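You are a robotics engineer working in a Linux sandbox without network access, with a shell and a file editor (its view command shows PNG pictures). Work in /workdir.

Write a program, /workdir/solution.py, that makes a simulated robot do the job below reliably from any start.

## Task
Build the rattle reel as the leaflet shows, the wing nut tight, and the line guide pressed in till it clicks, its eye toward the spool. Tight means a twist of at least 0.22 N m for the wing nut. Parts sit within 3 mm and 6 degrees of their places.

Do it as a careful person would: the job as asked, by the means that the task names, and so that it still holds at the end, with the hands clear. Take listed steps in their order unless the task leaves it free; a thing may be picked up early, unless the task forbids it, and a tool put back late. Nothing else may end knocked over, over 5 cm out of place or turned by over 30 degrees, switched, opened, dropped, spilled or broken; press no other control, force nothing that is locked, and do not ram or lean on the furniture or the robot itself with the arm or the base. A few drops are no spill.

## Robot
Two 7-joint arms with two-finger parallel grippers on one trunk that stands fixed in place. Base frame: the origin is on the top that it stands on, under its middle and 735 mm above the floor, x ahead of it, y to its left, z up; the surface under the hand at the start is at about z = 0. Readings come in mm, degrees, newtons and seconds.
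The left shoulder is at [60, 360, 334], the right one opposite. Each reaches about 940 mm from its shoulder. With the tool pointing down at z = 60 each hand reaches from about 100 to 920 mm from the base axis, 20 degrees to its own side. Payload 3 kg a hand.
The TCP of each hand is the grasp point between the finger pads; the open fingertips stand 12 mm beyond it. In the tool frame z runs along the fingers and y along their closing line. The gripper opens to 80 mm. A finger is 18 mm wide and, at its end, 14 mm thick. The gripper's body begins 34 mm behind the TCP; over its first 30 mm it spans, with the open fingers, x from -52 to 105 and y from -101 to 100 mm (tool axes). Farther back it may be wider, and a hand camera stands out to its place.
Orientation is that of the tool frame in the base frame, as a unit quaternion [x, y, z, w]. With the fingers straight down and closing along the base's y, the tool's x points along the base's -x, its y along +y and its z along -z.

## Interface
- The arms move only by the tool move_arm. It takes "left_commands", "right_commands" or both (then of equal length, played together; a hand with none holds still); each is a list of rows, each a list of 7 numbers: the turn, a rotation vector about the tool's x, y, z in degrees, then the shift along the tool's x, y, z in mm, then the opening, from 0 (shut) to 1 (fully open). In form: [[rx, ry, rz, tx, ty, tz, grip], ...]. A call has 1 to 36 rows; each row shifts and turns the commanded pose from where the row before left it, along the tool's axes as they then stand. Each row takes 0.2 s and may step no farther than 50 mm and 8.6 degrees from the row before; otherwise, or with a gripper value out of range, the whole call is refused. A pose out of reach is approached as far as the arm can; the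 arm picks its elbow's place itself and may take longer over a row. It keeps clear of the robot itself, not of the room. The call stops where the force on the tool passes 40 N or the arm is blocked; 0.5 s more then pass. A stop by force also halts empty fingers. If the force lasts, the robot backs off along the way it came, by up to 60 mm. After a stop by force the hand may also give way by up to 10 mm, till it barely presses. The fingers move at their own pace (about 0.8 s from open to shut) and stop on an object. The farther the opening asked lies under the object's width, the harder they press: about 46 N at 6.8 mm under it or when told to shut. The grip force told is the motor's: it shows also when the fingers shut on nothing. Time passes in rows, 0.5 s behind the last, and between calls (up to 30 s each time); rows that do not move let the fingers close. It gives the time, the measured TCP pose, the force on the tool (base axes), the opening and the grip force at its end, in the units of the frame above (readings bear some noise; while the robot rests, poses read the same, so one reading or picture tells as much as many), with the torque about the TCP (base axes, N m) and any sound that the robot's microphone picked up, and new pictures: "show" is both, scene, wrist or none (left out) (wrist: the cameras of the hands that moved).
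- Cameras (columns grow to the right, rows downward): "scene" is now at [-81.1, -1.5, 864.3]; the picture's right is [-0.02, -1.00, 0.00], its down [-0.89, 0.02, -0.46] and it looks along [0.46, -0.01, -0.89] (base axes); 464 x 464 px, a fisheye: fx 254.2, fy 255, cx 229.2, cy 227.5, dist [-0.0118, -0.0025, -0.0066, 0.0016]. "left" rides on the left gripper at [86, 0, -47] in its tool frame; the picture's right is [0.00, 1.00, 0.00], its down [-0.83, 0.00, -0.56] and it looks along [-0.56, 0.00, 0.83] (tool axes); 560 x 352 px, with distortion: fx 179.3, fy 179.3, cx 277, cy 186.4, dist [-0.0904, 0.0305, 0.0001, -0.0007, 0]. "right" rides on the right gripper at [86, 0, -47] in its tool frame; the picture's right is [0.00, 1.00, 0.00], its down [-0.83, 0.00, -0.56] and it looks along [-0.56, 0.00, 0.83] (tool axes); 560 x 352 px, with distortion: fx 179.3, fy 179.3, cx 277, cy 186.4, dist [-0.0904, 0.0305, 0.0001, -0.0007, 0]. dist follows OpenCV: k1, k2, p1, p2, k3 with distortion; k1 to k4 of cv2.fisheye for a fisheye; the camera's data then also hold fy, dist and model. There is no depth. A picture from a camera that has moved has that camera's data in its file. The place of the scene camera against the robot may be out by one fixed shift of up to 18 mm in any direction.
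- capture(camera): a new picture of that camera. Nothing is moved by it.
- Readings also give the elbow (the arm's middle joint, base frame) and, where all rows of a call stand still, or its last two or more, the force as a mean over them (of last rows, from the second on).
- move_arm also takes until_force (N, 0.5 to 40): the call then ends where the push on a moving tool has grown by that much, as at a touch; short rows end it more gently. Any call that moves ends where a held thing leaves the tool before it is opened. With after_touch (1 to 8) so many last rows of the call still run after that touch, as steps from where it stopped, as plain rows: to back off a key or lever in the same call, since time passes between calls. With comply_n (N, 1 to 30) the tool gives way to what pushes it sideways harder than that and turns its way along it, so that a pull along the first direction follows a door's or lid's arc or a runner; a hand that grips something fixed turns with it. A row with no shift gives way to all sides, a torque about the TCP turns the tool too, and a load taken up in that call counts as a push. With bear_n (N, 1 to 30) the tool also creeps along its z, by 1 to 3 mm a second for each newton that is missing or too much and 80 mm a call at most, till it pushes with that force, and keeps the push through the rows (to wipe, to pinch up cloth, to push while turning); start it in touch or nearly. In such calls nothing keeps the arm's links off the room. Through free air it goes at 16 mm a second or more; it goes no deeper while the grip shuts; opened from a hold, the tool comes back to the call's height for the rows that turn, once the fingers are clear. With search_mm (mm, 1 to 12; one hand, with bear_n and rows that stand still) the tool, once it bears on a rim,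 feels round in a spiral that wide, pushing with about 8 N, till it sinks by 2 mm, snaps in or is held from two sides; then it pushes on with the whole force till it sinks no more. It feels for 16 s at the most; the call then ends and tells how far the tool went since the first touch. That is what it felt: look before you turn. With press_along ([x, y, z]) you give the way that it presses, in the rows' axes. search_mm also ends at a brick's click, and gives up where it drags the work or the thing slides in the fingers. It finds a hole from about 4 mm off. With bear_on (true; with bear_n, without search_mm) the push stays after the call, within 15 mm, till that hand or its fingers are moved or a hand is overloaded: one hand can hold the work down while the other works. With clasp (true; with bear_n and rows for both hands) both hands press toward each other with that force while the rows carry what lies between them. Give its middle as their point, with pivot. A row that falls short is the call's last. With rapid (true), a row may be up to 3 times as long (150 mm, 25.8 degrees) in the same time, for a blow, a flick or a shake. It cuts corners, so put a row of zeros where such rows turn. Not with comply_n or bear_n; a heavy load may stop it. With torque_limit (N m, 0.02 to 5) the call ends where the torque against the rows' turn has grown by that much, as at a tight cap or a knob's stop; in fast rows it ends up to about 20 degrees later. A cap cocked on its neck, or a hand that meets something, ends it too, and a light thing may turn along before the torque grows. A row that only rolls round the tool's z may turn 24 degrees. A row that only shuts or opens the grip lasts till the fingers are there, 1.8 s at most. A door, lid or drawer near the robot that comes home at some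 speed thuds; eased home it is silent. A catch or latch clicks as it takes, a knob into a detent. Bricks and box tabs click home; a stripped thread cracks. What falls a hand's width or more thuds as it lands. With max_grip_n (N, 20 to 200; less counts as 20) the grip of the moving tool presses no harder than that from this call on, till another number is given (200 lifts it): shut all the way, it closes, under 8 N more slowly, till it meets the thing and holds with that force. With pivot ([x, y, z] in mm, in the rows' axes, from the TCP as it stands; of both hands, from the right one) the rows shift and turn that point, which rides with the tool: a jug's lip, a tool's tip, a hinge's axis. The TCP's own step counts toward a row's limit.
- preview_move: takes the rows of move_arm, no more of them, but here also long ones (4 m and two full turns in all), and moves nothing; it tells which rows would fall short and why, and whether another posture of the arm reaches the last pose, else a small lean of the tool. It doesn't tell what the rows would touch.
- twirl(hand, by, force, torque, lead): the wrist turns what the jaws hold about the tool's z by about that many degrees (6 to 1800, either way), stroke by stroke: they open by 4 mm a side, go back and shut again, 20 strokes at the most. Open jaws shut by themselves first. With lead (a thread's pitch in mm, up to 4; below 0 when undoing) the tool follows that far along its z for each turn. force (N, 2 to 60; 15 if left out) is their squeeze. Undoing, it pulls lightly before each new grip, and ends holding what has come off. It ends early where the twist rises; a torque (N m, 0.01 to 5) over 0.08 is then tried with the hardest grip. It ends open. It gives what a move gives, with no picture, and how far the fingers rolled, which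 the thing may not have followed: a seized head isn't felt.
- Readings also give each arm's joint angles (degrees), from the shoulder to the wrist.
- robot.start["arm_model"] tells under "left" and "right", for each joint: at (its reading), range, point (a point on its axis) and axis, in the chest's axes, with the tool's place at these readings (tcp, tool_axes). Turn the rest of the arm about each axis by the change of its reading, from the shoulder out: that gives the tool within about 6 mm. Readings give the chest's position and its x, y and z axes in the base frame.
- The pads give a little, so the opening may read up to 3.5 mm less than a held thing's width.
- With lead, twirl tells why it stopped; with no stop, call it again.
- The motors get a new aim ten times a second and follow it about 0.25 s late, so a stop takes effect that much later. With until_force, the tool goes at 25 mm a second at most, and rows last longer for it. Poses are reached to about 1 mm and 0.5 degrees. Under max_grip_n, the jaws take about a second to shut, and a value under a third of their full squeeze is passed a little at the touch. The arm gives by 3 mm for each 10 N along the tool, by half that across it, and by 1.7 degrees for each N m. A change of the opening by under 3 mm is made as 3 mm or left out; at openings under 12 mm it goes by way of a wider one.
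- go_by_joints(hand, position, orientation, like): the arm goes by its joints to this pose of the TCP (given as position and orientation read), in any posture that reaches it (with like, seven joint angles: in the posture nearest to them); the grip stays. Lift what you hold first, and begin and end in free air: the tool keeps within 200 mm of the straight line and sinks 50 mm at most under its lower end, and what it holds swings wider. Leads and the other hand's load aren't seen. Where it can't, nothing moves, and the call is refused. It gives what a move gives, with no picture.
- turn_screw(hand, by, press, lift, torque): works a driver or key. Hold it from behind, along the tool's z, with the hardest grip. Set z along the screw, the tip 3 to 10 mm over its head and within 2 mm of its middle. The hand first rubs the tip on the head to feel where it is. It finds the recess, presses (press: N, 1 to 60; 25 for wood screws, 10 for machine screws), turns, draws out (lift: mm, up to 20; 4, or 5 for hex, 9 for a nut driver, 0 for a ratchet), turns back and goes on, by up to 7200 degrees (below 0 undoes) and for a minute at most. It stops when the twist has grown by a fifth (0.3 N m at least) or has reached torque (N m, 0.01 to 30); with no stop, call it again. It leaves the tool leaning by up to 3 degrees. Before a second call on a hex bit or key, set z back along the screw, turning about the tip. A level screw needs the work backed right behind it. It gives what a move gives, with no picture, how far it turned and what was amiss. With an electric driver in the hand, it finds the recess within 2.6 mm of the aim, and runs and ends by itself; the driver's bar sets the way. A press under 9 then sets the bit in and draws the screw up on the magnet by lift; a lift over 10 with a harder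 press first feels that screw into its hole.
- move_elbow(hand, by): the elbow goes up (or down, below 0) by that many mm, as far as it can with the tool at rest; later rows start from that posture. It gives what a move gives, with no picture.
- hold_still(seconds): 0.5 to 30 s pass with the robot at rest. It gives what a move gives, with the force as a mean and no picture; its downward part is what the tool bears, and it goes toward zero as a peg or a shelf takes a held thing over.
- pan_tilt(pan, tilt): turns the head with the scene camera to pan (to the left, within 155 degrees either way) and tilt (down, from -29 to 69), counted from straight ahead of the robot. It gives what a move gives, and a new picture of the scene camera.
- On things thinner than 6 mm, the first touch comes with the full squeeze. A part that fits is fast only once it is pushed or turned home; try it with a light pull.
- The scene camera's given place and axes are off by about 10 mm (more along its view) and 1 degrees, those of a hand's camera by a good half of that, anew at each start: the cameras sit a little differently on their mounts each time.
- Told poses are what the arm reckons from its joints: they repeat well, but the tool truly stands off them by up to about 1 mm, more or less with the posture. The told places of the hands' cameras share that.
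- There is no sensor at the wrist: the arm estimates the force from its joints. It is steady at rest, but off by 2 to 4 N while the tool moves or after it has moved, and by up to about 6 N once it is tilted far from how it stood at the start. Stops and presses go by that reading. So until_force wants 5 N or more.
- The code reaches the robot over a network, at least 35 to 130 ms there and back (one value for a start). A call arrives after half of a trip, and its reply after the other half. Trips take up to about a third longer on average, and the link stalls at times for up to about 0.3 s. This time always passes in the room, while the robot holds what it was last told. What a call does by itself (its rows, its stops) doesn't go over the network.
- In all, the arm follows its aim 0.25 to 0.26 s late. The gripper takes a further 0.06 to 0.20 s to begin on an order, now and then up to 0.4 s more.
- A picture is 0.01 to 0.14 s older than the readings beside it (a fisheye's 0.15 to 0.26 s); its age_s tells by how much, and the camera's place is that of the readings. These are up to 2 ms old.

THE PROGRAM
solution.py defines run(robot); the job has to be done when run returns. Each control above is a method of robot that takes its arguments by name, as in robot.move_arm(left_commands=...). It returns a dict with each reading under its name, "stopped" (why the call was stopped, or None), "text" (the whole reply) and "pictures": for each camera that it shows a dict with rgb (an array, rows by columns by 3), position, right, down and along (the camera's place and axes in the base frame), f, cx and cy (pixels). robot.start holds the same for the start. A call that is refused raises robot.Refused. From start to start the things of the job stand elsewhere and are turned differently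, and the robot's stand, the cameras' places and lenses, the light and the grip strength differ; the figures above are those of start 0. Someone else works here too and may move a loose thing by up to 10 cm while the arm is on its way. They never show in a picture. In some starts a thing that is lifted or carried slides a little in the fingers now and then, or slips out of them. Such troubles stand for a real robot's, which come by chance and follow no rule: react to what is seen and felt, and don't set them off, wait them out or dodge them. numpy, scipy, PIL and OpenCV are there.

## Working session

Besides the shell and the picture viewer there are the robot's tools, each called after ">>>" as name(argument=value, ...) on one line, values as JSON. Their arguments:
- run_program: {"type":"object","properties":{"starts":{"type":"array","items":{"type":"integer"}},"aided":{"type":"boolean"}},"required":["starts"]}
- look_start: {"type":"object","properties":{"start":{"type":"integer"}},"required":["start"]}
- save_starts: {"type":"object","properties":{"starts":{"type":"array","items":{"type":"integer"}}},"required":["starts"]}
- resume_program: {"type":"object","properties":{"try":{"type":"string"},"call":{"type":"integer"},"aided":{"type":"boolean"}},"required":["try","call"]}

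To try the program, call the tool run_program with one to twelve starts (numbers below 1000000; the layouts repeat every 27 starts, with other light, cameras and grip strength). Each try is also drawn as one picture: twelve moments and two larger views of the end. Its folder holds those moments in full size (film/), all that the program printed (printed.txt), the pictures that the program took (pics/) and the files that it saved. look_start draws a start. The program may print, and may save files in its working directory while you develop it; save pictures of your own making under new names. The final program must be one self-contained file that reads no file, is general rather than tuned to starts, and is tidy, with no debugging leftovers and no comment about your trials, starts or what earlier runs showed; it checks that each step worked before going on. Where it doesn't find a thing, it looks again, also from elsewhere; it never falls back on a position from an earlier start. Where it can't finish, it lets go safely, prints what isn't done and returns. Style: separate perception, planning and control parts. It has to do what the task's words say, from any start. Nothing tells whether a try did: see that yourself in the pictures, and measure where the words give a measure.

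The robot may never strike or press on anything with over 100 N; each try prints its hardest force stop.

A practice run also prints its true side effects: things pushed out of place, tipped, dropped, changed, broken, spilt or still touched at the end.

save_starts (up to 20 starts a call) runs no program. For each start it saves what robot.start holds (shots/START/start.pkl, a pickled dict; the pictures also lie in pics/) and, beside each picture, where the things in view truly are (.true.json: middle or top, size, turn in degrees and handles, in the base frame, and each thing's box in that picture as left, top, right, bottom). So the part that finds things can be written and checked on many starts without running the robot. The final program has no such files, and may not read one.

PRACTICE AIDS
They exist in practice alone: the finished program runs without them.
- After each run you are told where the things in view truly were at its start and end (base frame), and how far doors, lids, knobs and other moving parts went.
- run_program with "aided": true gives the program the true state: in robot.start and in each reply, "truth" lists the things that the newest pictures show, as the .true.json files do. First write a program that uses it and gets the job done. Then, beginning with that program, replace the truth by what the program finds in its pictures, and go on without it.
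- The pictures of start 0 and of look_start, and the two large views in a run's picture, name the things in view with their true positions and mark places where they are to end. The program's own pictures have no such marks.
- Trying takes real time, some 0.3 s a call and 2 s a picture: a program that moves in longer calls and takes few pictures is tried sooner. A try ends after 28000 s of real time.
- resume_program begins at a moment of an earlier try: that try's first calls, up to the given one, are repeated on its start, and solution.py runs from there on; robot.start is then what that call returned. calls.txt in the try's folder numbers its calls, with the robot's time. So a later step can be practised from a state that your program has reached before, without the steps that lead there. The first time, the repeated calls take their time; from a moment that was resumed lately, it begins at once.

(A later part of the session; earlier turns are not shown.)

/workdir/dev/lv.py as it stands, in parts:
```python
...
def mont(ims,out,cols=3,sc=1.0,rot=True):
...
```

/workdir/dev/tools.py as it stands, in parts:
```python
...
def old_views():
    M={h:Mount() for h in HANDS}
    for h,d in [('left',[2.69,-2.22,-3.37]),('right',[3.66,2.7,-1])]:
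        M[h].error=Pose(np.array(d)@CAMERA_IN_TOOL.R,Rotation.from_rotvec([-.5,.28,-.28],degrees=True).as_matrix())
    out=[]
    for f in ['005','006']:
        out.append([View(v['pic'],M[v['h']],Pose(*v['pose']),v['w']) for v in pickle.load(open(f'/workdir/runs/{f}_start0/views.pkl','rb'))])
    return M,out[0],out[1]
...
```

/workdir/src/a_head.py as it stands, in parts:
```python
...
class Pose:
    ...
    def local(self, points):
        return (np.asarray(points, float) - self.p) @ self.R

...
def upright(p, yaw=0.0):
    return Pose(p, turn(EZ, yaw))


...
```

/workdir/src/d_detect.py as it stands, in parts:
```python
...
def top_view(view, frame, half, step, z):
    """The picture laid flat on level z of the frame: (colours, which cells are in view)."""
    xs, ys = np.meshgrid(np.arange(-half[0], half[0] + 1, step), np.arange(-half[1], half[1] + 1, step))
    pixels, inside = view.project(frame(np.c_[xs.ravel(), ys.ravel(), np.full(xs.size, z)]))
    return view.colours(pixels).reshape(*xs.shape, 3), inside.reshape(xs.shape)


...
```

```bash
cd /workdir; cat src/c_vision.py src/d_detect.py src/f_control.py
```

```text
# ======================================================================================
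# Perception: cameras and edge fitting
# ======================================================================================

class Mount:
    """How a camera truly sits on its mount, against its told place (in the camera's axes)."""

    def __init__(self):
        self.error = Pose()


class View:
    """One picture with the place that it was taken from."""

    def __init__(self, picture, mount, tool=None, opening=80.0):
        self.rgb = np.ascontiguousarray(picture["rgb"][:, :, :3])
        self.image = cv2.GaussianBlur(self.rgb.astype(np.float32), (0, 0), 0.6)
        self.focal = np.array([picture["f"], picture.get("fy", picture["f"])], float)
        self.centre = np.array([picture["cx"], picture["cy"]], float)
        self.dist = np.r_[picture.get("dist", []), np.zeros(5)][:5]
        self.fisheye = picture.get("model") == "fisheye"
        axes = np.array([picture["right"], picture["down"], picture["along"]], float).T
        self.told = Pose(picture["position"], Rotation.from_matrix(axes).as_matrix())
        self.mount, self.tool, self.opening = mount, None, opening
        if tool is not None:
            self.tool = Pose(tool.p, self.told.R @ CAMERA_IN_TOOL.R.T)
            self.told = self.tool @ CAMERA_IN_TOOL
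        self.drift = np.zeros(3)
        self.fields = {}

    @property
    def pose(self):
        return (self.told @ self.mount.error).shifted(self.drift)

    @property
    def eye(self):
        return self.pose.p

    def gripper(self):
        return [] if self.tool is None else [Body(gripper_shape(self.opening), self.tool.shifted(self.drift))]

    def project(self, points):
        """Pixels of the points, and which of them fall inside the picture."""
        q = self.pose.local(points)
        k = self.dist
        if self.fisheye:
            side = np.maximum(np.hypot(q[:, 0], q[:, 1]), 1e-9)
            a = np.arctan2(side, q[:, 2])
            scale = a * (1 + k[0] * a ** 2 + k[1] * a ** 4 + k[2] * a ** 6 + k[3] * a ** 8) / side
            flat, ahead = q[:, :2] * scale[:, None], a < 1.05
        else:
            x, y = (q[:, :2] / np.maximum(q[:, 2:], 1e-3)).T
            r2 = x * x + y * y
            scale = 1 + k[0] * r2 + k[1] * r2 ** 2 + k[4] * r2 ** 3
            flat = np.c_[x * scale + 2 * k[2] * x * y + k[3] * (r2 + 2 * x * x),
                         y * scale + k[2] * (r2 + 2 * y * y) + 2 * k[3] * x * y]
            ahead = (q[:, 2] > 5) & (r2 < 3.5)
        pixels = np.clip(flat * self.focal + self.centre, -1e4, 1e4)
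        size = np.array(self.rgb.shape[1::-1])
        return pixels, ahead & (pixels > 4).all(1) & (pixels < size - 5).all(1)

    def rays(self, pixels):
        K = np.array([[self.focal[0], 0, self.centre[0]], [0, self.focal[1], self.centre[1]], [0, 0, 1]])
        pixels = np.asarray(pixels, float).reshape(-1, 1, 2)
        if self.fisheye:
            flat = cv2.fisheye.undistortPoints(pixels, K, self.dist[:4])
        else:
            flat = cv2.undistortPointsIter(pixels, K, self.dist, None, None, (3, 40, 1e-8))
        return unit(np.c_[flat[:, 0], np.ones(len(flat))]) @ self.pose.R.T

    def on_level(self, pixels, z):
        rays = self.rays(pixels)
        return self.eye + rays * ((z - self.eye[2]) / np.minimum(rays[:, 2], -1e-3))[:, None]

    def colours(self, pixels, image=None):
        """The picture's colours at an array of pixels of any shape."""
        image = self.image if image is None else image
        flat = np.asarray(pixels, np.float32).reshape(-1, 2)
        padded = np.resize(flat, (-(-len(flat) // 1000) * 1000, 2)).reshape(-1, 1000, 2)
        values = cv2.remap(image, padded, None, cv2.INTER_CUBIC, borderMode=cv2.BORDER_REPLICATE)
        return values.reshape(len(padded) * 1000, -1)[:len(flat)].reshape(*np.shape(pixels)[:-1], -1)

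    def sees(self, points, others=(), grow=0.5):
        seen = self.project(points)[1]
        for other in [*others, *self.gripper()]:
            seen &= ~other.hides(self.eye, points, grow)
        return seen


def visible_edges(view, body, others=(), on_gripper=False):
    """Points of the body's edges in view, with their pixels, normals in the picture and darkness."""
    points, tangents, dark = body.shape.edges(body.pose.local(view.eye))
    points, tangents = body.pose(points), tangents @ body.pose.R.T
    lifted = points + 1.2 * unit(view.eye - points)
    seen = ~body.hides(view.eye, lifted, -0.3)
    seen &= view.project(points)[1] if on_gripper else view.sees(lifted, [b for b in others if b is not body], 0.8)
    points, tangents, dark = points[seen], tangents[seen], dark[seen]
    pixels = view.project(points)[0]
    along = unit(view.project(points + 0.1 * tangents)[0] - pixels)
    return points, pixels, np.c_[-along[:, 1], along[:, 0]], dark


def edge_strength(view, pixels, normals, dark, reach):
    """Contrast across each edge point at offsets along its normal: (offsets, strengths)."""
    offsets = np.arange(-reach - 1.0, reach + 1.01, 0.5)
    along = np.c_[normals[:, 1], -normals[:, 0]]
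    across = pixels[:, None] + offsets[:, None] * normals[:, None]
    profile = sum(view.colours(across + side * along[:, None]) for side in (-0.8, 0.0, 0.8)) / 3
    slope = profile[:, 2:] - profile[:, :-2]
    strength = np.linalg.norm(slope, axis=2)
    return offsets[1:-1], np.where(dark[:, None] * slope.sum(2) < 0, 0.0, strength)


def match_edges(view, pixels, normals, dark, reach):
    """For each edge point: how far off along its normal the picture's edge lies, and a weight."""
    offsets, strength = edge_strength(view, pixels, normals, dark, reach)
    before, here, after = strength[:, :-2], strength[:, 1:-1], strength[:, 2:]
    nearness = np.exp(-0.5 * (offsets[1:-1] / (0.6 * reach)) ** 2)
    merit = np.where((here > before) & (here >= after), np.sqrt(here) * nearness, 0.0)
    rows, best = np.arange(len(pixels)), merit.argmax(1)
    a, b, c = before[rows, best], here[rows, best], after[rows, best]
    offset = offsets[1:-1][best] + 0.25 * (a - c) / np.minimum(a - 2 * b + c, -1e-6)
    found = merit[rows, best] > 0
    return np.where(found, offset, 0.0), found * np.clip((b - 3.0) / 12.0, 0, 1)


def fit(views, free, others=(), reaches=(4, 3, 2, 1.5, 1.5), mount=None, drift=0.0):
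    """Moves bodies till their edges lie on those of the pictures; gives the share that matched.

    free lists (body, sigmas) or (body, sigmas, frame): how far the body may shift along (mm) and
    turn about (degrees) the frame's axes. With mount, those are the same for the cameras' mounts,
    which the fingers then help to fix; drift is how far each view may stand off its told place.
    """
    mounts = list({id(v.mount): v.mount for v in views}.values()) if mount is not None else []
    to_radians = np.array([1, 1, 1, *[np.pi / 180] * 3])
    sigmas = np.concatenate([np.array(f[1]) * to_radians for f in free] +
                            [np.array(mount) * to_radians for _ in mounts] + [np.full(3 * len(views), drift)])
    frames = [f[2] if len(f) > 2 else Pose(f[0].pose.p) for f in free]
    bodies = [f[0] for f in free]
    first_view = 6 * (len(free) + len(mounts))
    total = np.zeros(len(sigmas))
    share = 0.0
    for reach in reaches:
        rows, misses, weights = [], [], []
        for v, view in enumerate(views):
            items = list(enumerate(bodies))
            if mounts and view.tool is not None:
                items.append((None, Body(finger_marks(view.opening), view.tool.shifted(view.drift))))
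            for b, body in items:
                points, pixels, normals, dark = visible_edges(view, body, [*bodies, *others], b is None)
                if not len(points):
                    continue
                miss, weight = match_edges(view, pixels, normals, dark, reach)
                g = np.stack([((view.project(points + 0.05 * e)[0] - pixels) * normals).sum(1) / 0.05
                              for e in np.eye(3)], 1)
                J = np.zeros((len(points), len(sigmas)))
                if b is not None:
                    J[:, 6 * b:6 * b + 6] = np.c_[g @ frames[b].R, np.cross(points - frames[b].p, g) @ frames[b].R]
                    J[:, first_view + 3 * v:first_view + 3 * v + 3] = -g
                if mounts:
                    m, cam = 6 * (len(free) + mounts.index(view.mount)), view.pose
                    J[:, m:m + 6] = -np.c_[g @ cam.R, np.cross(points - cam.p, g) @ cam.R]
                rows.append(J * sigmas)
                misses.append(miss)
                weights.append(weight)
        if not rows:
            return 0.0
        J, miss, weight = np.vstack(rows), np.concatenate(misses), np.concatenate(weights)
        step = np.zeros(len(sigmas))
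        for scale in (0.7 * reach, 0.5 * reach, 0.35 * reach, 0.3 * reach):
            w = weight / (1 + ((miss - J @ step) / scale) ** 2) ** 2 / 0.7 ** 2
            step = np.linalg.solve(J.T @ (J * w[:, None]) + np.eye(len(step)), J.T @ (w * miss) - total)
        share = float(np.mean(weight * (np.abs(miss - J @ step) < 0.7)))
        total += step
        step = step * sigmas
        for b, body in enumerate(bodies):
            shift, spin = frames[b].R @ step[6 * b:6 * b + 3], frames[b].R @ step[6 * b + 3:6 * b + 6]
            body.pose = body.pose.turned(Rotation.from_rotvec(spin).as_matrix(), frames[b].p).shifted(shift)
            frames[b] = frames[b].shifted(shift)
        for k, m in enumerate(mounts):
            d = step[6 * (len(free) + k):][:6]
            m.error = m.error @ Pose(d[:3], Rotation.from_rotvec(d[3:]).as_matrix())
        for v, view in enumerate(views):
            view.drift = view.drift + step[first_view + 3 * v:][:3]
    return share


def edge_field(view, blur):
    """Per pixel, the doubled direction of the edge there; its length nears 1 on a clear edge."""
    if blur not in view.fields:
        gx = cv2.Sobel(view.image, cv2.CV_32F, 1, 0, scale=0.25)
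        gy = cv2.Sobel(view.image, cv2.CV_32F, 0, 1, scale=0.25)
        xx, yy, xy = (gx * gx).sum(2), (gy * gy).sum(2), (gx * gy).sum(2)
        field = np.dstack([xx - yy, 2 * xy]) / (xx + yy + 12.0 ** 2)[:, :, None]
        view.fields[blur] = cv2.GaussianBlur(field, (0, 0), blur)
    return view.fields[blur]


def scan(views, body, shifts, others=(), blur=1.0, most=250, on_gripper=False):
    """How well the body's edges agree with the pictures (-1 to 1) at each of the shifts."""
    score, count = np.zeros(len(shifts)), 0
    for view in views:
        points, _, normals, _ = visible_edges(view, body, others, on_gripper)
        keep = slice(None, None, len(points) // most + 1)
        points, (nx, ny) = points[keep], normals[keep].T
        if len(points):
            pixels = view.project((points + shifts[:, None]).reshape(-1, 3))[0]
            size = np.array(view.rgb.shape[1::-1])
            col, row = np.clip(np.rint(pixels), 0, size - 1).astype(int).T
            field = edge_field(view, blur)[row, col].reshape(len(shifts), -1, 2)
            score += field[:, :, 0] @ (nx * nx - ny * ny) + field[:, :, 1] @ (2 * nx * ny)
            count += len(points)
    return score / max(count, 20)


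def grid(reach, step, axes=(EX, EY)):
    ticks = np.arange(-round(reach / step), round(reach / step) + 1) * step
    return np.array(list(itertools.product(ticks, repeat=len(axes)))) @ np.array(axes)


# ======================================================================================
# Perception: the board, the cameras' mounts and the parts
# ======================================================================================

FLAT = (3, 3, 0.01, 0, 0, 2)


def top_view(view, frame, half, step, z):
    """The picture laid flat on level z of the frame: (colours, which cells are in view)."""
    xs, ys = np.meshgrid(np.arange(-half[0], half[0] + 1, step), np.arange(-half[1], half[1] + 1, step))
    pixels, inside = view.project(frame(np.c_[xs.ravel(), ys.ravel(), np.full(xs.size, z)]))
    return view.colours(pixels).reshape(*xs.shape, 3), inside.reshape(xs.shape)


def find_board(view):
    """The blue parts board in the head's picture, to about 2 cm, or None."""
    step, middle = 5.0, np.array([350.0, 0.0, 0.0])
    xs, ys = np.meshgrid(np.arange(-310, 311, step), np.arange(-170, 171, step))
    on_board = (np.abs(xs) < BOARD_HALF[0]) & (np.abs(ys) < BOARD_HALF[1])
    cells = np.c_[xs.ravel(), ys.ravel(), np.full(xs.size, BOARD_TOP + 3)]
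    wood = (BOARD.distance(cells) < 1) | (BRACKET.distance(BRACKET_ON_BOARD.local(cells)) < 1)
    pattern = np.where(on_board & ~wood.reshape(xs.shape), 1.0, -1.0).astype(np.float32)
    best = (-1.0, None)
    for yaw in range(0, 180, 2):
        frame = upright(middle, yaw)
        colours, inside = top_view(view, frame, (750, 750), step, BOARD_TOP)
        blueness = np.log((colours[:, :, 2].clip(0) + 8) / (colours[:, :, 0].clip(0) + 8))
        blue = (np.clip(blueness / 0.15, 0, 1) * inside).astype(np.float32)
        for flip in (0, 180):
            scores = cv2.matchTemplate(blue, pattern[::-1, ::-1] if flip else pattern, cv2.TM_CCORR)
            _, score, _, corner = cv2.minMaxLoc(scores / (pattern > 0).sum())
            if score > best[0]:
                best = (score, upright(frame([corner[0] * step - 440, corner[1] * step - 580, 0]), yaw + flip))
    return best[1] if best[0] > 0.35 else None


def seat_camera_on_fingers(views):
    """A first, rough correction of a hand camera's place from where it sees the fingers."""
    view = views[0]
    for reach, step, blur in ((16, 1.6, 2.0), (2, 0.5, 1.0)):
        shifts = grid(reach, step, np.eye(3))
        score = sum(scan([v], Body(finger_marks(v.opening), v.tool), shifts @ v.pose.R.T, blur=blur,
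                         on_gripper=True) for v in views)
        view.mount.error = view.mount.error @ Pose(-shifts[score.argmax()])


def calibrate(views, board, bracket):
    """Fixes a hand camera's mount and the places of board and bracket; gives the share matched."""
    seat_camera_on_fingers(views)
    for view in views:
        seen = board.at(board.pose)
        for reach, step, blur in ((32, 2.0, 2.0), (3, 0.75, 1.0)):
            shifts = grid(reach, step)
            score = scan([view], seen, shifts, blur=blur)
            score += scan([view], bracket.at(seen.pose @ BRACKET_ON_BOARD), shifts, blur=blur)
            seen.pose = seen.pose.shifted(shifts[score.argmax()])
        view.drift = board.pose.p - seen.pose.p
    offset = np.median([view.drift for view in views], axis=0)
    board.pose = board.pose.shifted(-offset)
    for view in views:
        view.drift = np.zeros(3)
    loose = (5, 5, 2, 0, 0, 2)
    fit(views, [(board, loose)], reaches=(9, 7, 6, 5, 4, 3), mount=(3, 3, 3, 1, 1, 1), drift=0.1)
    bracket.pose = board.pose @ BRACKET_ON_BOARD
    return fit(views, [(board, loose), (bracket, loose)], reaches=(3, 2.5, 2, 1.5, 1.5),
               mount=(3, 3, 3, 1, 1, 1), drift=0.2)


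# ======================================================================================
# Control
# ======================================================================================

class Arm:
    """One arm: its readings, the pose that it was last told, and its camera."""

    def __init__(self, robot, hand):
        self.robot, self.hand = robot, hand
        self.mount = Mount()
        self.read(robot.start)
        self.aim = self.pose
        self.opening = FULL_OPENING if self.width > 75 else self.width

    def read(self, reply):
        def reading(name):
            return np.array(reply[f"{self.hand}_{name}"], float)

        self.reply = reply
        self.pose = Pose(reading("position"), Rotation.from_quat(reading("orientation")).as_matrix())
        self.width = float(reading("width"))
        self.force, self.torque = reading("wrist_force"), reading("wrist_torque")
        self.joints = reading("joint angles")

    def rows_through(self, poses, step=40.0, swing=8.0):
        """Rows that lead from the aim through the poses, each with the aim that it leaves."""
        rows, start = [], self.aim
        for goal in poses:
            spin = Rotation.from_matrix(start.R.T @ goal.R).as_rotvec(degrees=True)
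            count = int(max(np.linalg.norm(goal.p - start.p) / step, np.linalg.norm(spin) / swing)) + 1
            shift, R = (goal.p - start.p) / count, Rotation.from_rotvec(spin / count, degrees=True).as_matrix()
            for _ in range(count):
                row = [*(spin / count), *(shift @ start.R), self.opening / FULL_OPENING]
                start = Pose(start.p + shift, start.R @ R)
                rows.append(([float(x) for x in row], start))
        return rows

    def send(self, rows, **options):
        self.read(self.robot.move_arm(**{f"{self.hand}_commands": rows}, **options))
        return not self.reply["stopped"] and "out of reach" not in self.reply["text"]

    def move(self, poses, step=40.0, swing=8.0, **options):
        """Goes through the poses; tells whether the arm got to the end."""
        rows = self.rows_through(poses, step, swing)
        for first in range(0, len(rows), 36):
            chunk = rows[first:first + 36]
            before, self.aim = self.aim, chunk[-1][1]
            if not self.send([row for row, _ in chunk], **options):
                self.resume_from_stop(before)
                return False
            self.follow_reading()
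        return True

    def resume_from_stop(self, before):
        if "row's line" in (self.reply["stopped"] or "") and np.allclose(before.R, self.aim.R, atol=1e-3):
            way = unit(self.aim.p - before.p)
            self.aim = self.aim.shifted(way * (way @ (self.pose.p - self.aim.p)))
            if np.linalg.norm(self.aim.p - self.pose.p) < 2.0:
                return
        self.aim = self.pose

    def follow_reading(self):
        """Draws the reckoned aim toward the reading: in free air the arm keeps that close to it."""
        spin = Rotation.from_matrix(self.pose.R @ self.aim.R.T).as_rotvec()
        gap = self.pose.p - self.aim.p
        if np.linalg.norm(self.force) < 6.0:
            self.aim = Pose(self.pose.p - np.clip(0.7 * gap, -0.45, 0.45),
                            Rotation.from_rotvec(0.25 * spin).as_matrix() @ self.aim.R)

    def can_follow(self, poses):
        rows = [row for row, _ in self.rows_through(poses, step=150.0, swing=45.0)]
        try:
            return "fall short" not in self.robot.preview_move(**{f"{self.hand}_commands": rows})["text"]
        except self.robot.Refused:
            return False

    def still_row(self):
        return [0.0] * 6 + [self.opening / FULL_OPENING]

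    def set_opening(self, opening, **options):
        self.opening = float(np.clip(opening, 0, FULL_OPENING))
        self.send([self.still_row()] * 2, **options)

    def look(self):
        self.send([self.still_row()], show="wrist")
        return View(self.reply["pictures"][self.hand], self.mount, self.pose, self.width)
```

```bash
cd /workdir; cat dev/tools.py dev/lv.py dev/up.py; cat dev/base0.py
```

```text
import pickle,sys,glob,os
from lv import mont
exec(''.join(open(f).read() for f in sorted(glob.glob('/workdir/src/*.py'))))
np.set_printoptions(precision=2,suppress=True,linewidth=160)
def overlay(view,bodies,others=(),sc=4,pad=12,box=None,grip=False,draw=True):
    E=[visible_edges(view,b,[*bodies,*others],grip)[1] for b in bodies]; A=np.vstack(E)
    if box is None:
        if not len(A): return np.zeros((20,20,3),np.uint8)
        lo=np.maximum(A.min(0)-pad,0).astype(int); hi=np.minimum(A.max(0)+pad,view.rgb.shape[1::-1]).astype(int)
    else: lo,hi=np.array(box[:2]),np.array(box[2:])
    if sc>20: sc=sc/max(hi-lo)
    im=cv2.resize(view.rgb[lo[1]:hi[1],lo[0]:hi[0]],None,fx=sc,fy=sc,interpolation=cv2.INTER_CUBIC)
    if draw:
      for e,col in zip(E,itertools.cycle([(0,255,0),(0,255,255),(255,0,255)])):
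        for q in (e-lo+0.5)*sc-0.5: cv2.circle(im,(int(q[0]*16),int(q[1]*16)),10,col,-1,cv2.LINE_AA,4)
    return im
def old_views():
    M={h:Mount() for h in HANDS}
    for h,d in [('left',[2.69,-2.22,-3.37]),('right',[3.66,2.7,-1])]:
        M[h].error=Pose(np.array(d)@CAMERA_IN_TOOL.R,Rotation.from_rotvec([-.5,.28,-.28],degrees=True).as_matrix())
    out=[]
    for f in ['005','006']:
        out.append([View(v['pic'],M[v['h']],Pose(*v['pose']),v['w']) for v in pickle.load(open(f'/workdir/runs/{f}_start0/views.pkl','rb'))])
    return M,out[0],out[1]
def measure(views,make,dims,pose,sig,reaches=(5,4,3,2,2,1.5,1.5),others=(),dsig=2.0,drift=0.3,fixed=()):
    """joint fit of dimensions and pose"""
    keys=[k for k in dims if k not in fixed]; dims=dict(dims); body=Body(make(**dims),pose); n=len(keys)
    S=np.r_[np.full(n,dsig),np.array(sig)*[1,1,1,.01745,.01745,.01745],np.full(3*len(views),drift)]; tot=np.zeros(len(S))
    for reach in reaches:
        JJ=[];MM=[];WW=[]
        for v,view in enumerate(views):
            eye=body.pose.local(view.eye); P0=body.pose(body.shape.edges(eye)[0])
            pts,px,nr,dk=visible_edges(view,body,others)
            if not len(pts): continue
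            idx=np.array([np.abs(P0-p).sum(1).argmin() for p in pts])
            m,w=match_edges(view,px,nr,dk,reach)
            g=np.stack([((view.project(pts+0.05*e)[0]-px)*nr).sum(1)/0.05 for e in np.eye(3)],1)
            J=np.zeros((len(pts),len(S)))
            for i,k in enumerate(keys):
                for h in (1e-5,-1e-5):
                    P1=body.pose(make(**{**dims,k:dims[k]+h}).edges(eye)[0])
                    if len(P1)==len(P0): J[:,i]=((P1-P0)[idx]*g).sum(1)/h; break
            J[:,n:n+6]=np.c_[g,np.cross(pts-body.pose.p,g)]; J[:,n+6+3*v:n+9+3*v]=-g
            JJ.append(J*S);MM.append(m);WW.append(w)
        J,m,w0=np.vstack(JJ),np.concatenate(MM),np.concatenate(WW); st=np.zeros(len(S))
        for sc in (.7*reach,.5*reach,.35*reach,.3*reach):
            w=w0/(1+((m-J@st)/sc)**2)**2/.49; H=J.T@(J*w[:,None])+np.eye(len(S)); st=np.linalg.solve(H,J.T@(w*m)-tot)
        tot+=st; d=st*S
        for i,k in enumerate(keys): dims[k]+=d[i]
        body=Body(make(**dims),body.pose.turned(Rotation.from_rotvec(d[n+3:n+6]).as_matrix()).shifted(d[n:n+3]))
        for v,view in enumerate(views): view.drift=view.drift+d[n+6+3*v:n+9+3*v]
    sd=np.sqrt(np.diag(np.linalg.inv(H)))*S
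    print(' '.join('%s=%.2f(%.2f)'%(k,dims[k],sd[i]) for i,k in enumerate(keys)),'| p',body.pose.p,'yaw %.2f tilt %.2f'%(body.pose.yaw,body.pose.tilt),'share %.2f'%np.mean(w0*(np.abs(m-J@st)<.7)))
    return body
import pickle,cv2,numpy as np,sys
def mont(ims,out,cols=3,sc=1.0,rot=True):
    ims=[cv2.resize(np.ascontiguousarray(i[::-1,::-1] if rot else i),None,fx=sc,fy=sc,interpolation=cv2.INTER_CUBIC) for i in ims]
    h=max(i.shape[0] for i in ims); w=max(i.shape[1] for i in ims)
    rows=(len(ims)+cols-1)//cols
    M=np.zeros((h*rows,w*cols,3),np.uint8)
    for k,i in enumerate(ims):
        cv2.putText(i,str(k),(3,14),0,0.5,(255,255,0),1)
        M[k//cols*h:k//cols*h+i.shape[0],k%cols*w:k%cols*w+i.shape[1]]=i
    cv2.imwrite(out,M[:,:,::-1])
import sys,cv2,numpy as np
# up.py out scale rot cols files...
out=sys.argv[1]; sc=float(sys.argv[2]); rot=int(sys.argv[3]); cols=int(sys.argv[4])
ims=[]
for f in sys.argv[5:]:
    box=None
    if ':' in f:
        f,b=f.split(':'); box=[int(x) for x in b.split(',')]
    im=cv2.imread(f)
    if box: im=im[box[1]:box[3],box[0]:box[2]]
    if rot: im=im[::-1,::-1]
    im=cv2.resize(im,None,fx=sc,fy=sc,interpolation=cv2.INTER_CUBIC); ims.append(im)
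h=max(i.shape[0] for i in ims); w=max(i.shape[1] for i in ims)
rows=(len(ims)+cols-1)//cols
M=np.zeros((h*rows,w*cols,3),np.uint8)
for k,i in enumerate(ims): M[k//cols*h:k//cols*h+i.shape[0],k%cols*w:k%cols*w+i.shape[1]]=i
cv2.imwrite(out,M)
import numpy as np, cv2, pickle
from scipy.spatial.transform import Rotation as Rot
U=np.array([1,-1,0])/np.sqrt(2); V=np.array([1,1,0])/np.sqrt(2); Z=np.array([0,0,1.])
def W(u,v,z): return U*u+V*v+Z*z
def down(yaw,tilt=0):
    # yaw: heading the camera looks along; tilt: tool z leaned toward that heading
    R=Rot.from_euler('z',yaw,degrees=True).as_matrix()@np.diag([-1.,1,-1])
    return R@Rot.from_euler('y',-tilt,degrees=True).as_matrix()
class Ctl:
    def __init__(s,robot):
        s.r=robot; s.last=robot.start; s.grip={'left':1.,'right':1.}; s.n=0
    def pose(s,h):
        return np.array(s.last[h+'_position'],float),Rot.from_quat(s.last[h+'_orientation']).as_matrix()
    def rows(s,h,p,R,step=45,ang=8,g=None):
        p0,R0=s.pose(h)
        rv=Rot.from_matrix(R0.T@R).as_rotvec()
        n=max(1,int(np.ceil(max(np.linalg.norm(p-p0)/step,np.degrees(np.linalg.norm(rv))/ang))))
        rows=[];Rc=R0
        if g is not None: s.grip[h]=g
        for i in range(n):
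            rows.append([*np.degrees(rv/n),*(Rc.T@((p-p0)/n)),s.grip[h]])
            Rc=Rc@Rot.from_rotvec(rv/n).as_matrix()
        return [[float(x) for x in r] for r in rows]
    def go(s,h,p,R,step=45,g=None,**k):
        p=np.array(p,float)
        rows=s.rows(h,p,R,step,g=g)
        for i in range(0,len(rows),36):
            s.last=s.r.move_arm(**{h+'_commands':rows[i:i+36]},**k)
        q,Q=s.pose(h)
        print(h,'go',p.round(1),'err',(q-p).round(2),np.degrees(Rot.from_matrix(R.T@Q).as_rotvec()).round(2),s.last['stopped'],s.last[h+'_joint angles'],s.last[h+'_wrist_force'])
        return s.last
    def snap(s,h):
        r=s.r.capture(camera=h); s.n+=1
        return r['pictures'][h]
    def camgo(s,h,c,R):
        return s.go(h,np.array(c)-R@np.array([86,0,-47.]),R)
```

View /workdir/start0/pics/000_scene.png

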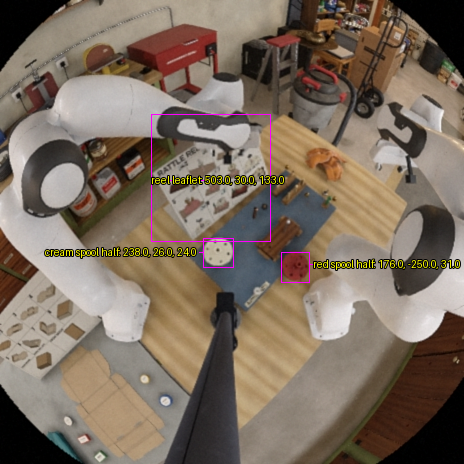

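View /workdir/start0/pics/000_left.png

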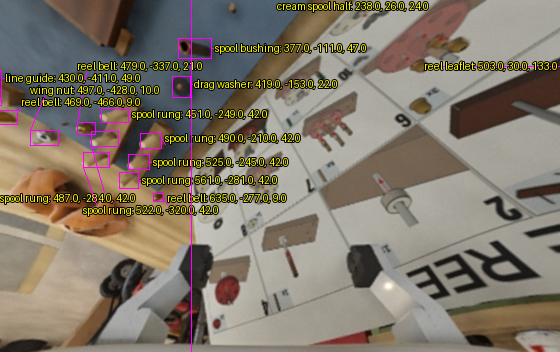

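```bash
cd /workdir; ls runs/005_start0 runs/005_start0/pics pics; cat runs/005_start0/printed.txt | cut -c1-200 | head -40; python3 - <<'E'
import pickle
s=pickle.load(open('shots/0/start.pkl','rb'))
print(s.keys())
print(s['arm_model'])
print(s['text'][:3000])
E
```

```text
pics:

runs/005_start0:
calls.txt
film
film.png
pics
printed.txt
solution.py
views.pkl

runs/005_start0/pics:
000_left.json
000_left.png
000_right.json
000_right.png
000_scene.json
000_scene.png
050_left.json
050_left.png
054_left.json
054_left.png
057_left.json
057_left.png
061_left.json
061_left.png
064_left.json
064_left.png
068_left.json
068_left.png
071_left.json
071_left.png
075_left.json
075_left.png
078_left.json
078_left.png
082_left.json
082_left.png
085_left.json
085_left.png
089_left.json
089_left.png
092_left.json
092_left.png
095_left.json
095_left.png
099_left.json
099_left.png
102_left.json
102_left.png
108_right.json
108_right.png
112_right.json
112_right.png
115_right.json
115_right.png
119_right.json
119_right.png
122_right.json
122_right.png
126_right.json
126_right.png
129_right.json
129_right.png
132_right.json
132_right.png
136_right.json
136_right.png
139_right.json
139_right.png
143_right.json
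143_right.png
146_right.json
146_right.png
149_right.json
149_right.png
150_scene.json
150_scene.png
left go [485.  -12.4 336.9] err [0.6 0.2 0.8] [ 0.11 -0.11  0.  ] None [37.5, 2.7, 3.7, 114.3, -0.2, 62.9, 41.3] [0.7, 1.6, 0.8]
left go [ 282.8 -141.4  340. ] err [-1.24 -0.28 -0.2 ] [-0.21  0.09  0.03] None [49.0, -0.1, 17.2, 117.4, -0.1, 62.9, 21.2] [0.6, 3.0, 3.8]
left go [ 254.6 -169.7  180. ] err [-0.16  0.21 -0.1 ] [ 0.04  0.11 -0.08] None [51.7, 15.4, 18.4, 123.7, -7.0, 42.0, 29.8] [-0.8, 1.7, 3.5]
a 4.3 [254.4, -169.5, 179.9] [0.382, 0.924, 0.0, -0.001] [-0.8, 1.7, 3.5]
hold 5.4 [254.5, -169.4, 180.0] [0.382, 0.924, -0.001, -0.001] [-0.7, 1.6, 3.1]
hold 6.5 [254.5, -169.4, 180.0] [0.382, 0.924, -0.001, -0.001] [-0.8, 1.7, 3.2]
zero 7.3 [254.5, -169.4, 180.0] [0.382, 0.924, -0.001, -0.001] [-0.8, 1.7, 3.2]
zero 8.1 [254.5, -169.4, 180.0] [0.382, 0.924, -0.001, -0.001] [-0.8, 1.8, 3.2]
y0.3 8.9 [254.5, -169.4, 180.0] [0.382, 0.924, -0.001, -0.001] [-0.8, 1.7, 3.2]
y0.3 9.8 [255.6, -169.5, 180.0] [0.382, 0.924, -0.001, -0.001] [-1.4, 1.3, 3.2]
y0.3 10.6 [255.5, -169.5, 179.9] [0.382, 0.924, -0.001, -0.001] [-1.4, 1.3, 3.2]
y0.3 11.4 [255.5, -169.5, 179.9] [0.382, 0.924, -0.001, -0.001] [-1.5, 1.3, 3.2]
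y-0.3 12.2 [255.5, -169.5, 179.9] [0.382, 0.924, -0.001, -0.001] [-1.5, 1.3, 3.2]
y-0.3 13.0 [255.5, -169.5, 179.9] [0.382, 0.924, -0.001, -0.001] [-1.4, 1.3, 3.2]
y-0.3 13.8 [255.5, -169.5, 179.9] [0.382, 0.924, -0.001, -0.001] [-1.5, 1.3, 3.1]
y-0.3 14.6 [254.5, -169.3, 180.1] [0.382, 0.924, -0.001, -0.001] [-1.2, 1.5, 2.9]
y1.0 15.4 [255.5, -169.4, 179.9] [0.382, 0.924, -0.001, -0.001] [-1.8, 1.4, 2.8]
y1.0 16.2 [256.3, -168.4, 179.7] [0.382, 0.924, -0.001, -0.001] [-2.4, 1.0, 2.7]
y-1.0 17.0 [255.5, -169.5, 179.9] [0.382, 0.924, 0.0, -0.001] [-1.5, 1.8, 2.5]
y-1.0 17.8 [254.5, -170.5, 179.7] [0.382, 0.924, 0.0, -0.001] [-0.7, 2.1, 3.2]
y3.0 18.6 [256.8, -167.9, 179.7] [0.382, 0.924, -0.001, -0.001] [-1.0, 1.0, 3.0]
y-3.0 19.4 [255.0, -169.7, 179.5] [0.382, 0.924, 0.0, -0.001] [-0.2, 2.4, 2.9]
z0.3 20.2 [255.0, -169.6, 179.4] [0.382, 0.924, -0.001, -0.001] [-0.2, 2.5, 2.9]
z0.3 21.0 [255.0, -169.7, 179.5] [0.382, 0.924, -0.001, -0.001] [-0.2, 2.4, 2.9]
z0.3 21.8 [255.0, -169.7, 179.4] [0.382, 0.924, -0.001, -0.001] [-0.2, 2.4, 2.9]
z0.3 22.6 [255.0, -169.6, 178.3] [0.382, 0.924, -0.001, -0.001] [-0.5, 1.8, 3.5]
z-0.3 23.4 [255.0, -169.9, 179.6] [0.382, 0.924, -0.001, -0.001] [-0.5, 1.8, 3.0]
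z-0.3 24.2 [255.0, -169.9, 179.5] [0.382, 0.924, -0.001, -0.001] [-0.5, 1.8, 2.9]
z-0.3 25.1 [255.0, -169.9, 179.5] [0.382, 0.924, -0.001, -0.001] [-0.5, 1.8, 2.9]
z-0.3 25.9 [255.0, -169.9, 179.5] [0.382, 0.924, -0.001, -0.001] [-0.4, 1.8, 2.9]
z1.0 26.7 [255.0, -169.9, 179.5] [0.382, 0.924, -0.001, -0.001] [-0.3, 2.2, 2.9]
z1.0 27.5 [254.8, -169.8, 178.2] [0.382, 0.924, -0.001, -0.001] [0.2, 2.2, 3.4]
z-1.0 28.3 [255.0, -169.8, 179.5] [0.382, 0.924, -0.001, -0.001] [0.2, 2.1, 3.0]
z-1.0 29.1 [254.8, -169.6, 180.4] [0.382, 0.924, -0.001, -0.001] [-0.2, 1.6, 2.4]
z3.0 29.9 [254.9, -169.8, 177.2] [0.382, 0.924, -0.001, -0.001] [-0.4, 1.4, 3.0]
z-3.0 30.7 [254.8, -169.5, 179.9] [0.382, 0.924, -0.001, -0.001] [-1.0, 0.9, 1.6]
rx0.3 31.5 [254.8, -169.6, 179.8] [0.382, 0.924, -0.001, -0.001] [-0.9, 0.9, 1.6]
rx0.3 32.3 [254.9, -169.5, 179.7] [0.382, 0.924, -0.007, -0.004] [-0.8, 1.4, 2.1]
rx0.3 33.1 [255.0, -169.4, 179.7] [0.382, 0.924, -0.007, -0.004] [-0.8, 1.4, 2.1]
rx-0.3 33.9 [255.0, -169.4, 179.7] [0.382, 0.924, -0.007, -0.004] [-0.8, 1.4, 2.2]
dict_keys(['stopped', 'text', 'time', 'left_position', 'left_orientation', 'left_wrist_force', 'left_wrist_torque', 'left_width', 'left_grasp_force', 'left_joint angles', 'left_elbow', 'right_position', 'right_orientation', 'right_wrist_force', 'right_wrist_torque', 'right_width', 'right_grasp_force', 'right_joint angles', 'right_elbow', 'chest position', 'chest axes', 'head pan, tilt', 'pictures', 'arm_model'])
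{'left': {'at': [37.98, 7.74, 3.32, 120.41, -0.53, 51.86, 41.61], 'range': [[-164.0, 164.0], [-99.0, 99.0], [-164.0, 164.0], [6.0, 174.0], [-164.0, 164.0], [-33.0, 179.0], [-209.0, 119.0]], 'point': [[60.0, 360.0, 0.0], [60.0, 360.0, 0.0], [93.5, 333.8, 313.2], [154.9, 279.8, 302.1], [419.3, 46.0, 129.9], [419.3, 46.0, 129.9], [485.1, -12.5, 22.9]], 'axis': [[0.0, 0.0, -1.0], [0.6154, 0.7882, 0.0], [-0.1061, 0.0828, -0.9909], [0.6596, 0.7516, -0.0078], [-0.588, 0.5225, 0.6174], [0.6639, 0.7478, -0.0006], [0.0003, 0.0005, 1.0]], 'slides': [False, False, False, False, False, False, False], 'tcp': [485.1, -12.5, -77.1], 'tool_axes': [[-1.0, -0.0003, 0.0003], [-0.0003, 1.0, -0.0005], [-0.0003, -0.0005, -1.0]]}, 'right': {'at': [-28.15, -35.06, 0.3, 150.59, 0.17, 64.46, -28.02], 'range': [[-164.0, 164.0], [-99.0, 99.0], [-164.0, 164.0], [6.0, 174.0], [-164.0, 164.0], [-33.0, 179.0], [-209.0, 119.0]], 'point': [[60.0, -360.0, 0.0], [60.0, -360.0, 0.0], [-100.0, -274.4, 258.7], [-40.3, -305.8, 306.1], [297.2, -484.9, 215.0], [297.2, -484.9, 215.0], [374.9, -526.2, 108.0]], 'axis': [[0.0, 0.0, 1.0], [0.4718, 0.8817, 0.0], [-0.5065, 0.271, 0.8185], [0.4681, 0.8837, -0.003], [0.7968, -0.4235, -0.4311], [0.4692, 0.8831, -0.0002], [0.0, -0.0003, -1.0]], 'slides': [False, False, False, False, False, False, False], 'tcp': [374.9, -526.3, 8.0], 'tool_axes': [[-1.0, -0.0007, 0.0], [-0.0007, 1.0, -0.0003], [0.0, -0.0003, -1.0]]}}
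time: 0.0
left_position: [485.0, -12.4, 256.9]
left_orientation: [0.0, 1.0, 0.0, 0.0]
left_wrist_force: [0.2, 0.0, 0.0]
left_wrist_torque: [0.0, 0.02, 0.01]
left_width: 80.0
left_grasp_force: 0.0
left_joint angles: [38.0, 7.7, 3.3, 120.4, -0.5, 51.9, 41.6]
left_elbow: [154.9, 280.0, 636.0]
right_position: [375.0, -526.3, 342.2]
right_orientation: [-0.001, 1.0, 0.0, 0.0]
right_wrist_force: [0.0, 0.0, 0.0]
right_wrist_torque: [0.0, 0.0, 0.0]
right_width: 80.0
right_grasp_force: 0.0
right_joint angles: [-28.2, -35.1, 0.3, 150.6, 0.2, 64.5, -28.0]
right_elbow: [-40.0, -305.9, 639.9]
chest position: [-0.0, 0.1, 334.1]
chest axes: [[1.0, 0.0002, 0.0], [-0.0002, 1.0, 0.0], [0.0, 0.0, 1.0]]
head pan, tilt: [-1.1, 62.5]
```

```bash
cd /workdir; python3 dev/up.py pics/m.png 1 1 3 runs/005_start0/pics/{050,054,057,061,064,068,071,075,078}_left.png; sed -n 40,200p runs/005_start0/printed.txt | grep " go " | cut -c1-160; python3 - <<'E'
import json,glob
import numpy as np
for s in range(27):
    T={}
    for f in glob.glob(f'/workdir/shots/{s}/pics/000_*.true.json'):
        d=json.load(open(f))
        if s==0 and 'left' in f: print(json.dumps(d)[:900])
E
```

```text
left go [ 275.8 -190.9  170. ] err [-0.27 -0.68  0.4 ] [ 0.09  0.21 -0.08] None [51.7, 20.5, 17.5, 117.7, -8.6, 43.1, 29.5] [-2.1, 2.6, 2.6]
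left go [ 275.8 -190.9  170. ] err [0.03 0.02 0.  ] [0.11 0.23 0.11] None [57.9, 19.8, 11.0, 118.0, -5.2, 42.6, 72.0] [-1.2, 1.1, 2.4]
left go [ 275.8 -190.9  170. ] err [ 0.03 -0.18  0.4 ] [ 0.04 -0.11 -0.24] None [65.6, 19.5, 3.2, 118.0, -1.8, 42.4, 110.1] [-1.4, 0.8, -0.7]
left go [ 275.8 -190.9  170. ] err [ 0.43 -0.08 -0.1 ] [-0.08  0.08  0.4 ] None [45.8, 21.3, 23.6, 117.6, -12.3, 43.5, -13.5] [-1.9, 0.5, 2.3]
left go [ 275.8 -190.9  170. ] err [-0.27 -0.18  0.2 ] [-0.09  0.21 -0.18] None [38.9, 22.6, 30.8, 117.6, -16.8, 44.0, -54.7] [-2.9, 1.5, 1.6]
left go [ 275.8 -190.9  170. ] err [-0.07  0.32  0.2 ] [0.   0.   0.11] None [32.6, 24.3, 37.4, 117.4, -20.8, 44.8, -97.5] [-1.0, 1.1, -0.3]
left go [ 275.8 -190.9  170. ] err [0.03 0.12 0.  ] [-0.09 -0.21  0.03] None [25.2, 27.4, 45.5, 116.8, -26.6, 46.6, -138.7] [0.0, 0.8, 1.2]
left go [ 275.8 -190.9  170. ] err [-0.27  0.32  0.  ] [-0.18 -0.04 -0.34] None [47.5, 24.9, 26.3, 111.3, -29.3, 56.9, -43.8] [-1.0, 1.1, 1.0]
left go [ 275.8 -190.9  170. ] err [ 0.33  0.32 -0.5 ] [ 0.08  0.04 -0.01] None [36.2, 18.4, 30.9, 131.3, -3.0, 14.6, -23.0] [-0.4, 2.2, 1.8]
left go [ 325.3 -240.4  200. ] err [-0.47  0.02  0.  ] [ 0.04 -0.14  0.05] None [52.3, 43.8, 16.9, 72.4, -2.6, 88.5, 22.6] [0.5, 3.2, 1.5]
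left go [ 240.4 -155.6  200. ] err [-0.02  0.06  1.  ] [-0.07 -0.1   0.03] None [49.2, 22.8, 20.3, 106.9, 2.4, 74.4, 23.4] [0.6, 1.1, 1.4]
left go [226.3 -56.6 170. ] err [-0.87  0.27  0.1 ] [-0.13  0.05  0.01] None [45.1, 10.8, 20.4, 129.2, 5.4, 64.4, 17.6] [-0.9, 1.7, 3.3]
left go [212.1   0.  250. ] err [ 0.57 -0.1  -0.2 ] [ 0.41  0.08 -0.23] None [49.2, -21.6, 18.2, 153.5, 9.6, 47.4, 14.9] [-1.4, 1.5, 0.1]
right go [ 424.3 -424.3  200. ] err [ 0.04  0.16 -0.8 ] [0.11 0.11 0.  ] None [-20.2, -18.0, 11.2, 160.0, 5.4, 37.9, -13.9] [2.1, -1.2, -0.6]
right go [ 466.7 -381.8  130. ] err [0.51 0.44 0.  ] [-0.26  0.02 -0.03] None [-13.7, 0.0, 10.7, 154.8, 0.3, 25.4, -48.3] [1.3, -2.4, -0.4]
right go [ 466.7 -381.8  130. ] err [ 0.41 -0.86  0.2 ] [ 0.32  0.16 -0.32] None [-13.4, -0.1, 10.2, 155.2, -0.4, 24.6, -93.1] [2.0, -1.8, -0.6]
right go [ 452.5 -339.4  130. ] err [-0.85  0.71 -0.5 ] [ 0.21 -0.09 -0.44] None [-8.9, -2.1, 12.3, 157.8, 1.6, 24.2, -133.5] [-0.3, -3.2, -1.3]
right go [ 362.7 -273.7  200. ] err [0.25 0.15 0.  ] [-0.17  0.19  0.18] None [0.6, -30.1, 18.7, 169.1, 14.0, 40.6, -128.7] [1.1, -1.0, 0.0]
right go [ 313.2 -224.2  200. ] err [0.55 0.05 0.3 ] [-0.12  0.3   0.03] None [10.3, -37.7, 23.4, 173.3, 20.0, 43.9, -120.4] [1.8, -2.0, 0.1]
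right go [ 313.2 -224.2  160. ] err [-0.75  0.65  0.1 ] [-0.26 -0.02  0.13] None [-3.6, -32.8, 43.5, 173.8, 37.5, 37.6, -131.3] [1.9, -0.6, 0.7]
right go [ 313.2 -224.2  160. ] err [ 0.75 -0.15 -0.1 ] [-0.08 -0.24 -0.16] None [-10.3, -36.0, 51.4, 172.9, 45.0, 40.8, -92.1] [0.3, -0.5, -0.8]
right go [ 313.2 -224.2  160. ] err [ 0.05 -1.05 -0.1 ] [ 0.04 -0.11  0.33] None [-16.6, -41.5, 59.7, 172.1, 52.9, 45.8, -51.9] [1.1, -1.8, -1.4]
right go [ 313.2 -224.2  160. ] err [0.15 0.45 0.3 ] [ 0.23 -0.23  0.34] None [-21.6, -47.7, 66.2, 171.1, 59.2, 51.6, -10.7] [2.4, -1.7, 0.9]
right go [ 313.2 -224.2  160. ] err [-0.35 -0.25 -0.2 ] [-0.02  0.26  0.03] None [-25.3, -53.9, 70.3, 170.5, 64.5, 57.7, 30.2] [0.0, 0.3, 0.3]
right go [ 242.5 -153.4  160. ] err [ 43.66 -44.16   0.6 ] [-2.700e-01  2.000e-02  5.567e+01] None [-13.5, -51.3, 66.4, 172.4, 61.5, 54.8, 5.6] [0.2, -1.4, -1.1
right go [ 242.5 -153.4  100. ] err [ 43.76 -44.16  60.5 ] [-2.700e-01  2.000e-02  5.578e+01] None [-13.5, -51.3, 66.4, 172.4, 61.5, 54.8, 5.7] [0.2, -1.3, -0.8
{"time_s": 0.0, "things": [{"name": "spool bushing", "centre": [377.0, -111.0, 47.0], "size": [13.0, 13.0, 69.0], "yaw": -45.0, "tilt": 0, "foot_top_z": [12.0, 81.0], "box": [178, 38, 211, 58]}, {"name": "red spool half", "centre": [176.0, -250.0, 31.0], "size": [104.0, 104.0, 44.0], "yaw": -33.0, "tilt": 10, "foot_top_z": [-2.0, 63.0]}, {"name": "cream spool half", "centre": [238.0, 26.0, 24.0], "size": [104.0, 104.0, 24.0], "yaw": -45.0, "tilt": 0, "foot_top_z": [12.0, 36.0], "box": [277, -94, 361, -50]}, {"name": "reel bell", "centre": [479.0, -337.0, 21.0], "size": [17.0, 17.0, 18.0], "yaw": 136.0, "tilt": 0, "foot_top_z": [12.0, 30.0], "box": [77, 122, 95, 134]}, {"name": "reel bell", "centre": [469.0, -466.0, 9.0], "size": [17.0, 17.0, 18.0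], "yaw": -80.0, "tilt": 0, "foot_top_z": [0.0, 18.0], "box": [-16, 110, 17, 124]}, {"name": "reel bell", "centre": [635.0, -277.0, 9.0], "size"
```

View /workdir/pics/m.png

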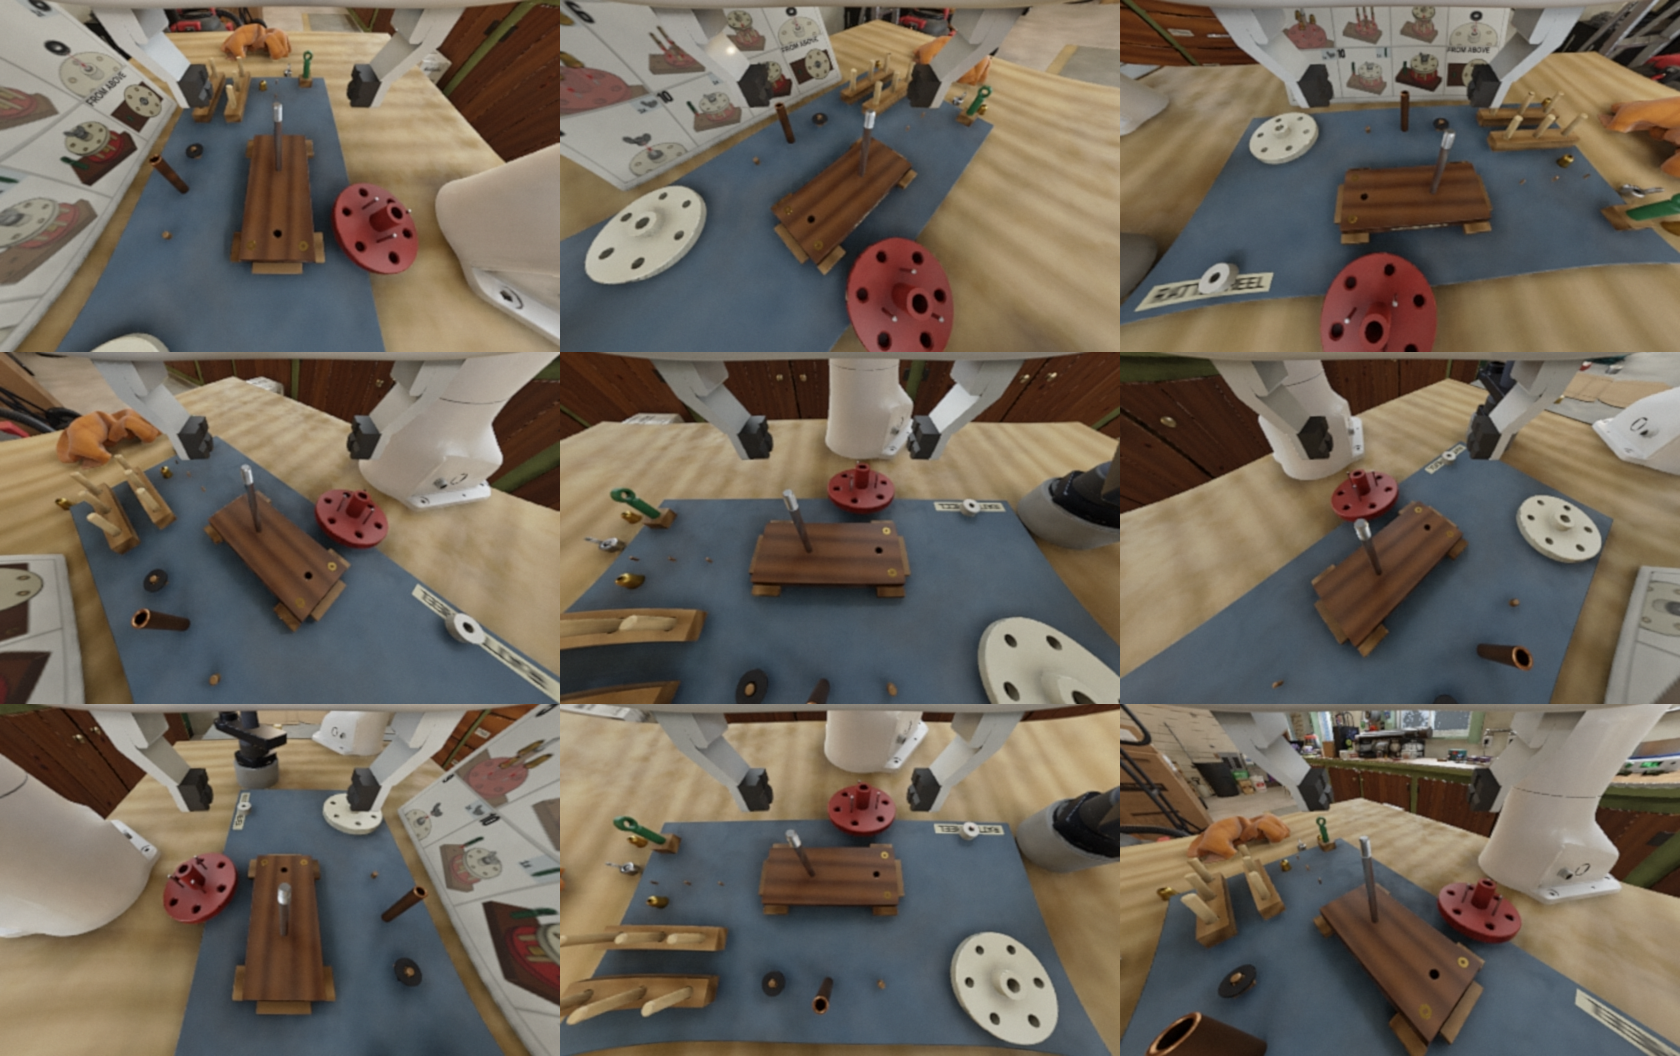

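```bash
cd /workdir; cat > dev/t_top.py <<'E'
from tools import *
M,A,B=old_views()
fr=upright([320,-168,0],-45)
ims=[]
for k in (2,4,5,6,11,0):
    c,ins=top_view(A[k],fr,(520,330),1.0,0)
    c=(c*ins[:,:,None]).clip(0,255).astype(np.uint8)[::-1].copy()
    for x in range(-500,501,100):
        for y in range(-300,301,100): cv2.circle(c,(x+520,330-y),2,(255,0,255),-1)
    for p in ([0,0,0],[60,-360,0],[60,360,0]):
        q=fr.local(p); cv2.circle(c,(int(q[0]+520),int(330-q[1])),75,(0,255,0),1)
    ims.append(c)
mont(ims,'/workdir/pics/m.png',2,0.8,False)
E
cd dev; python3 t_top.py
```

```text
(no output)
```

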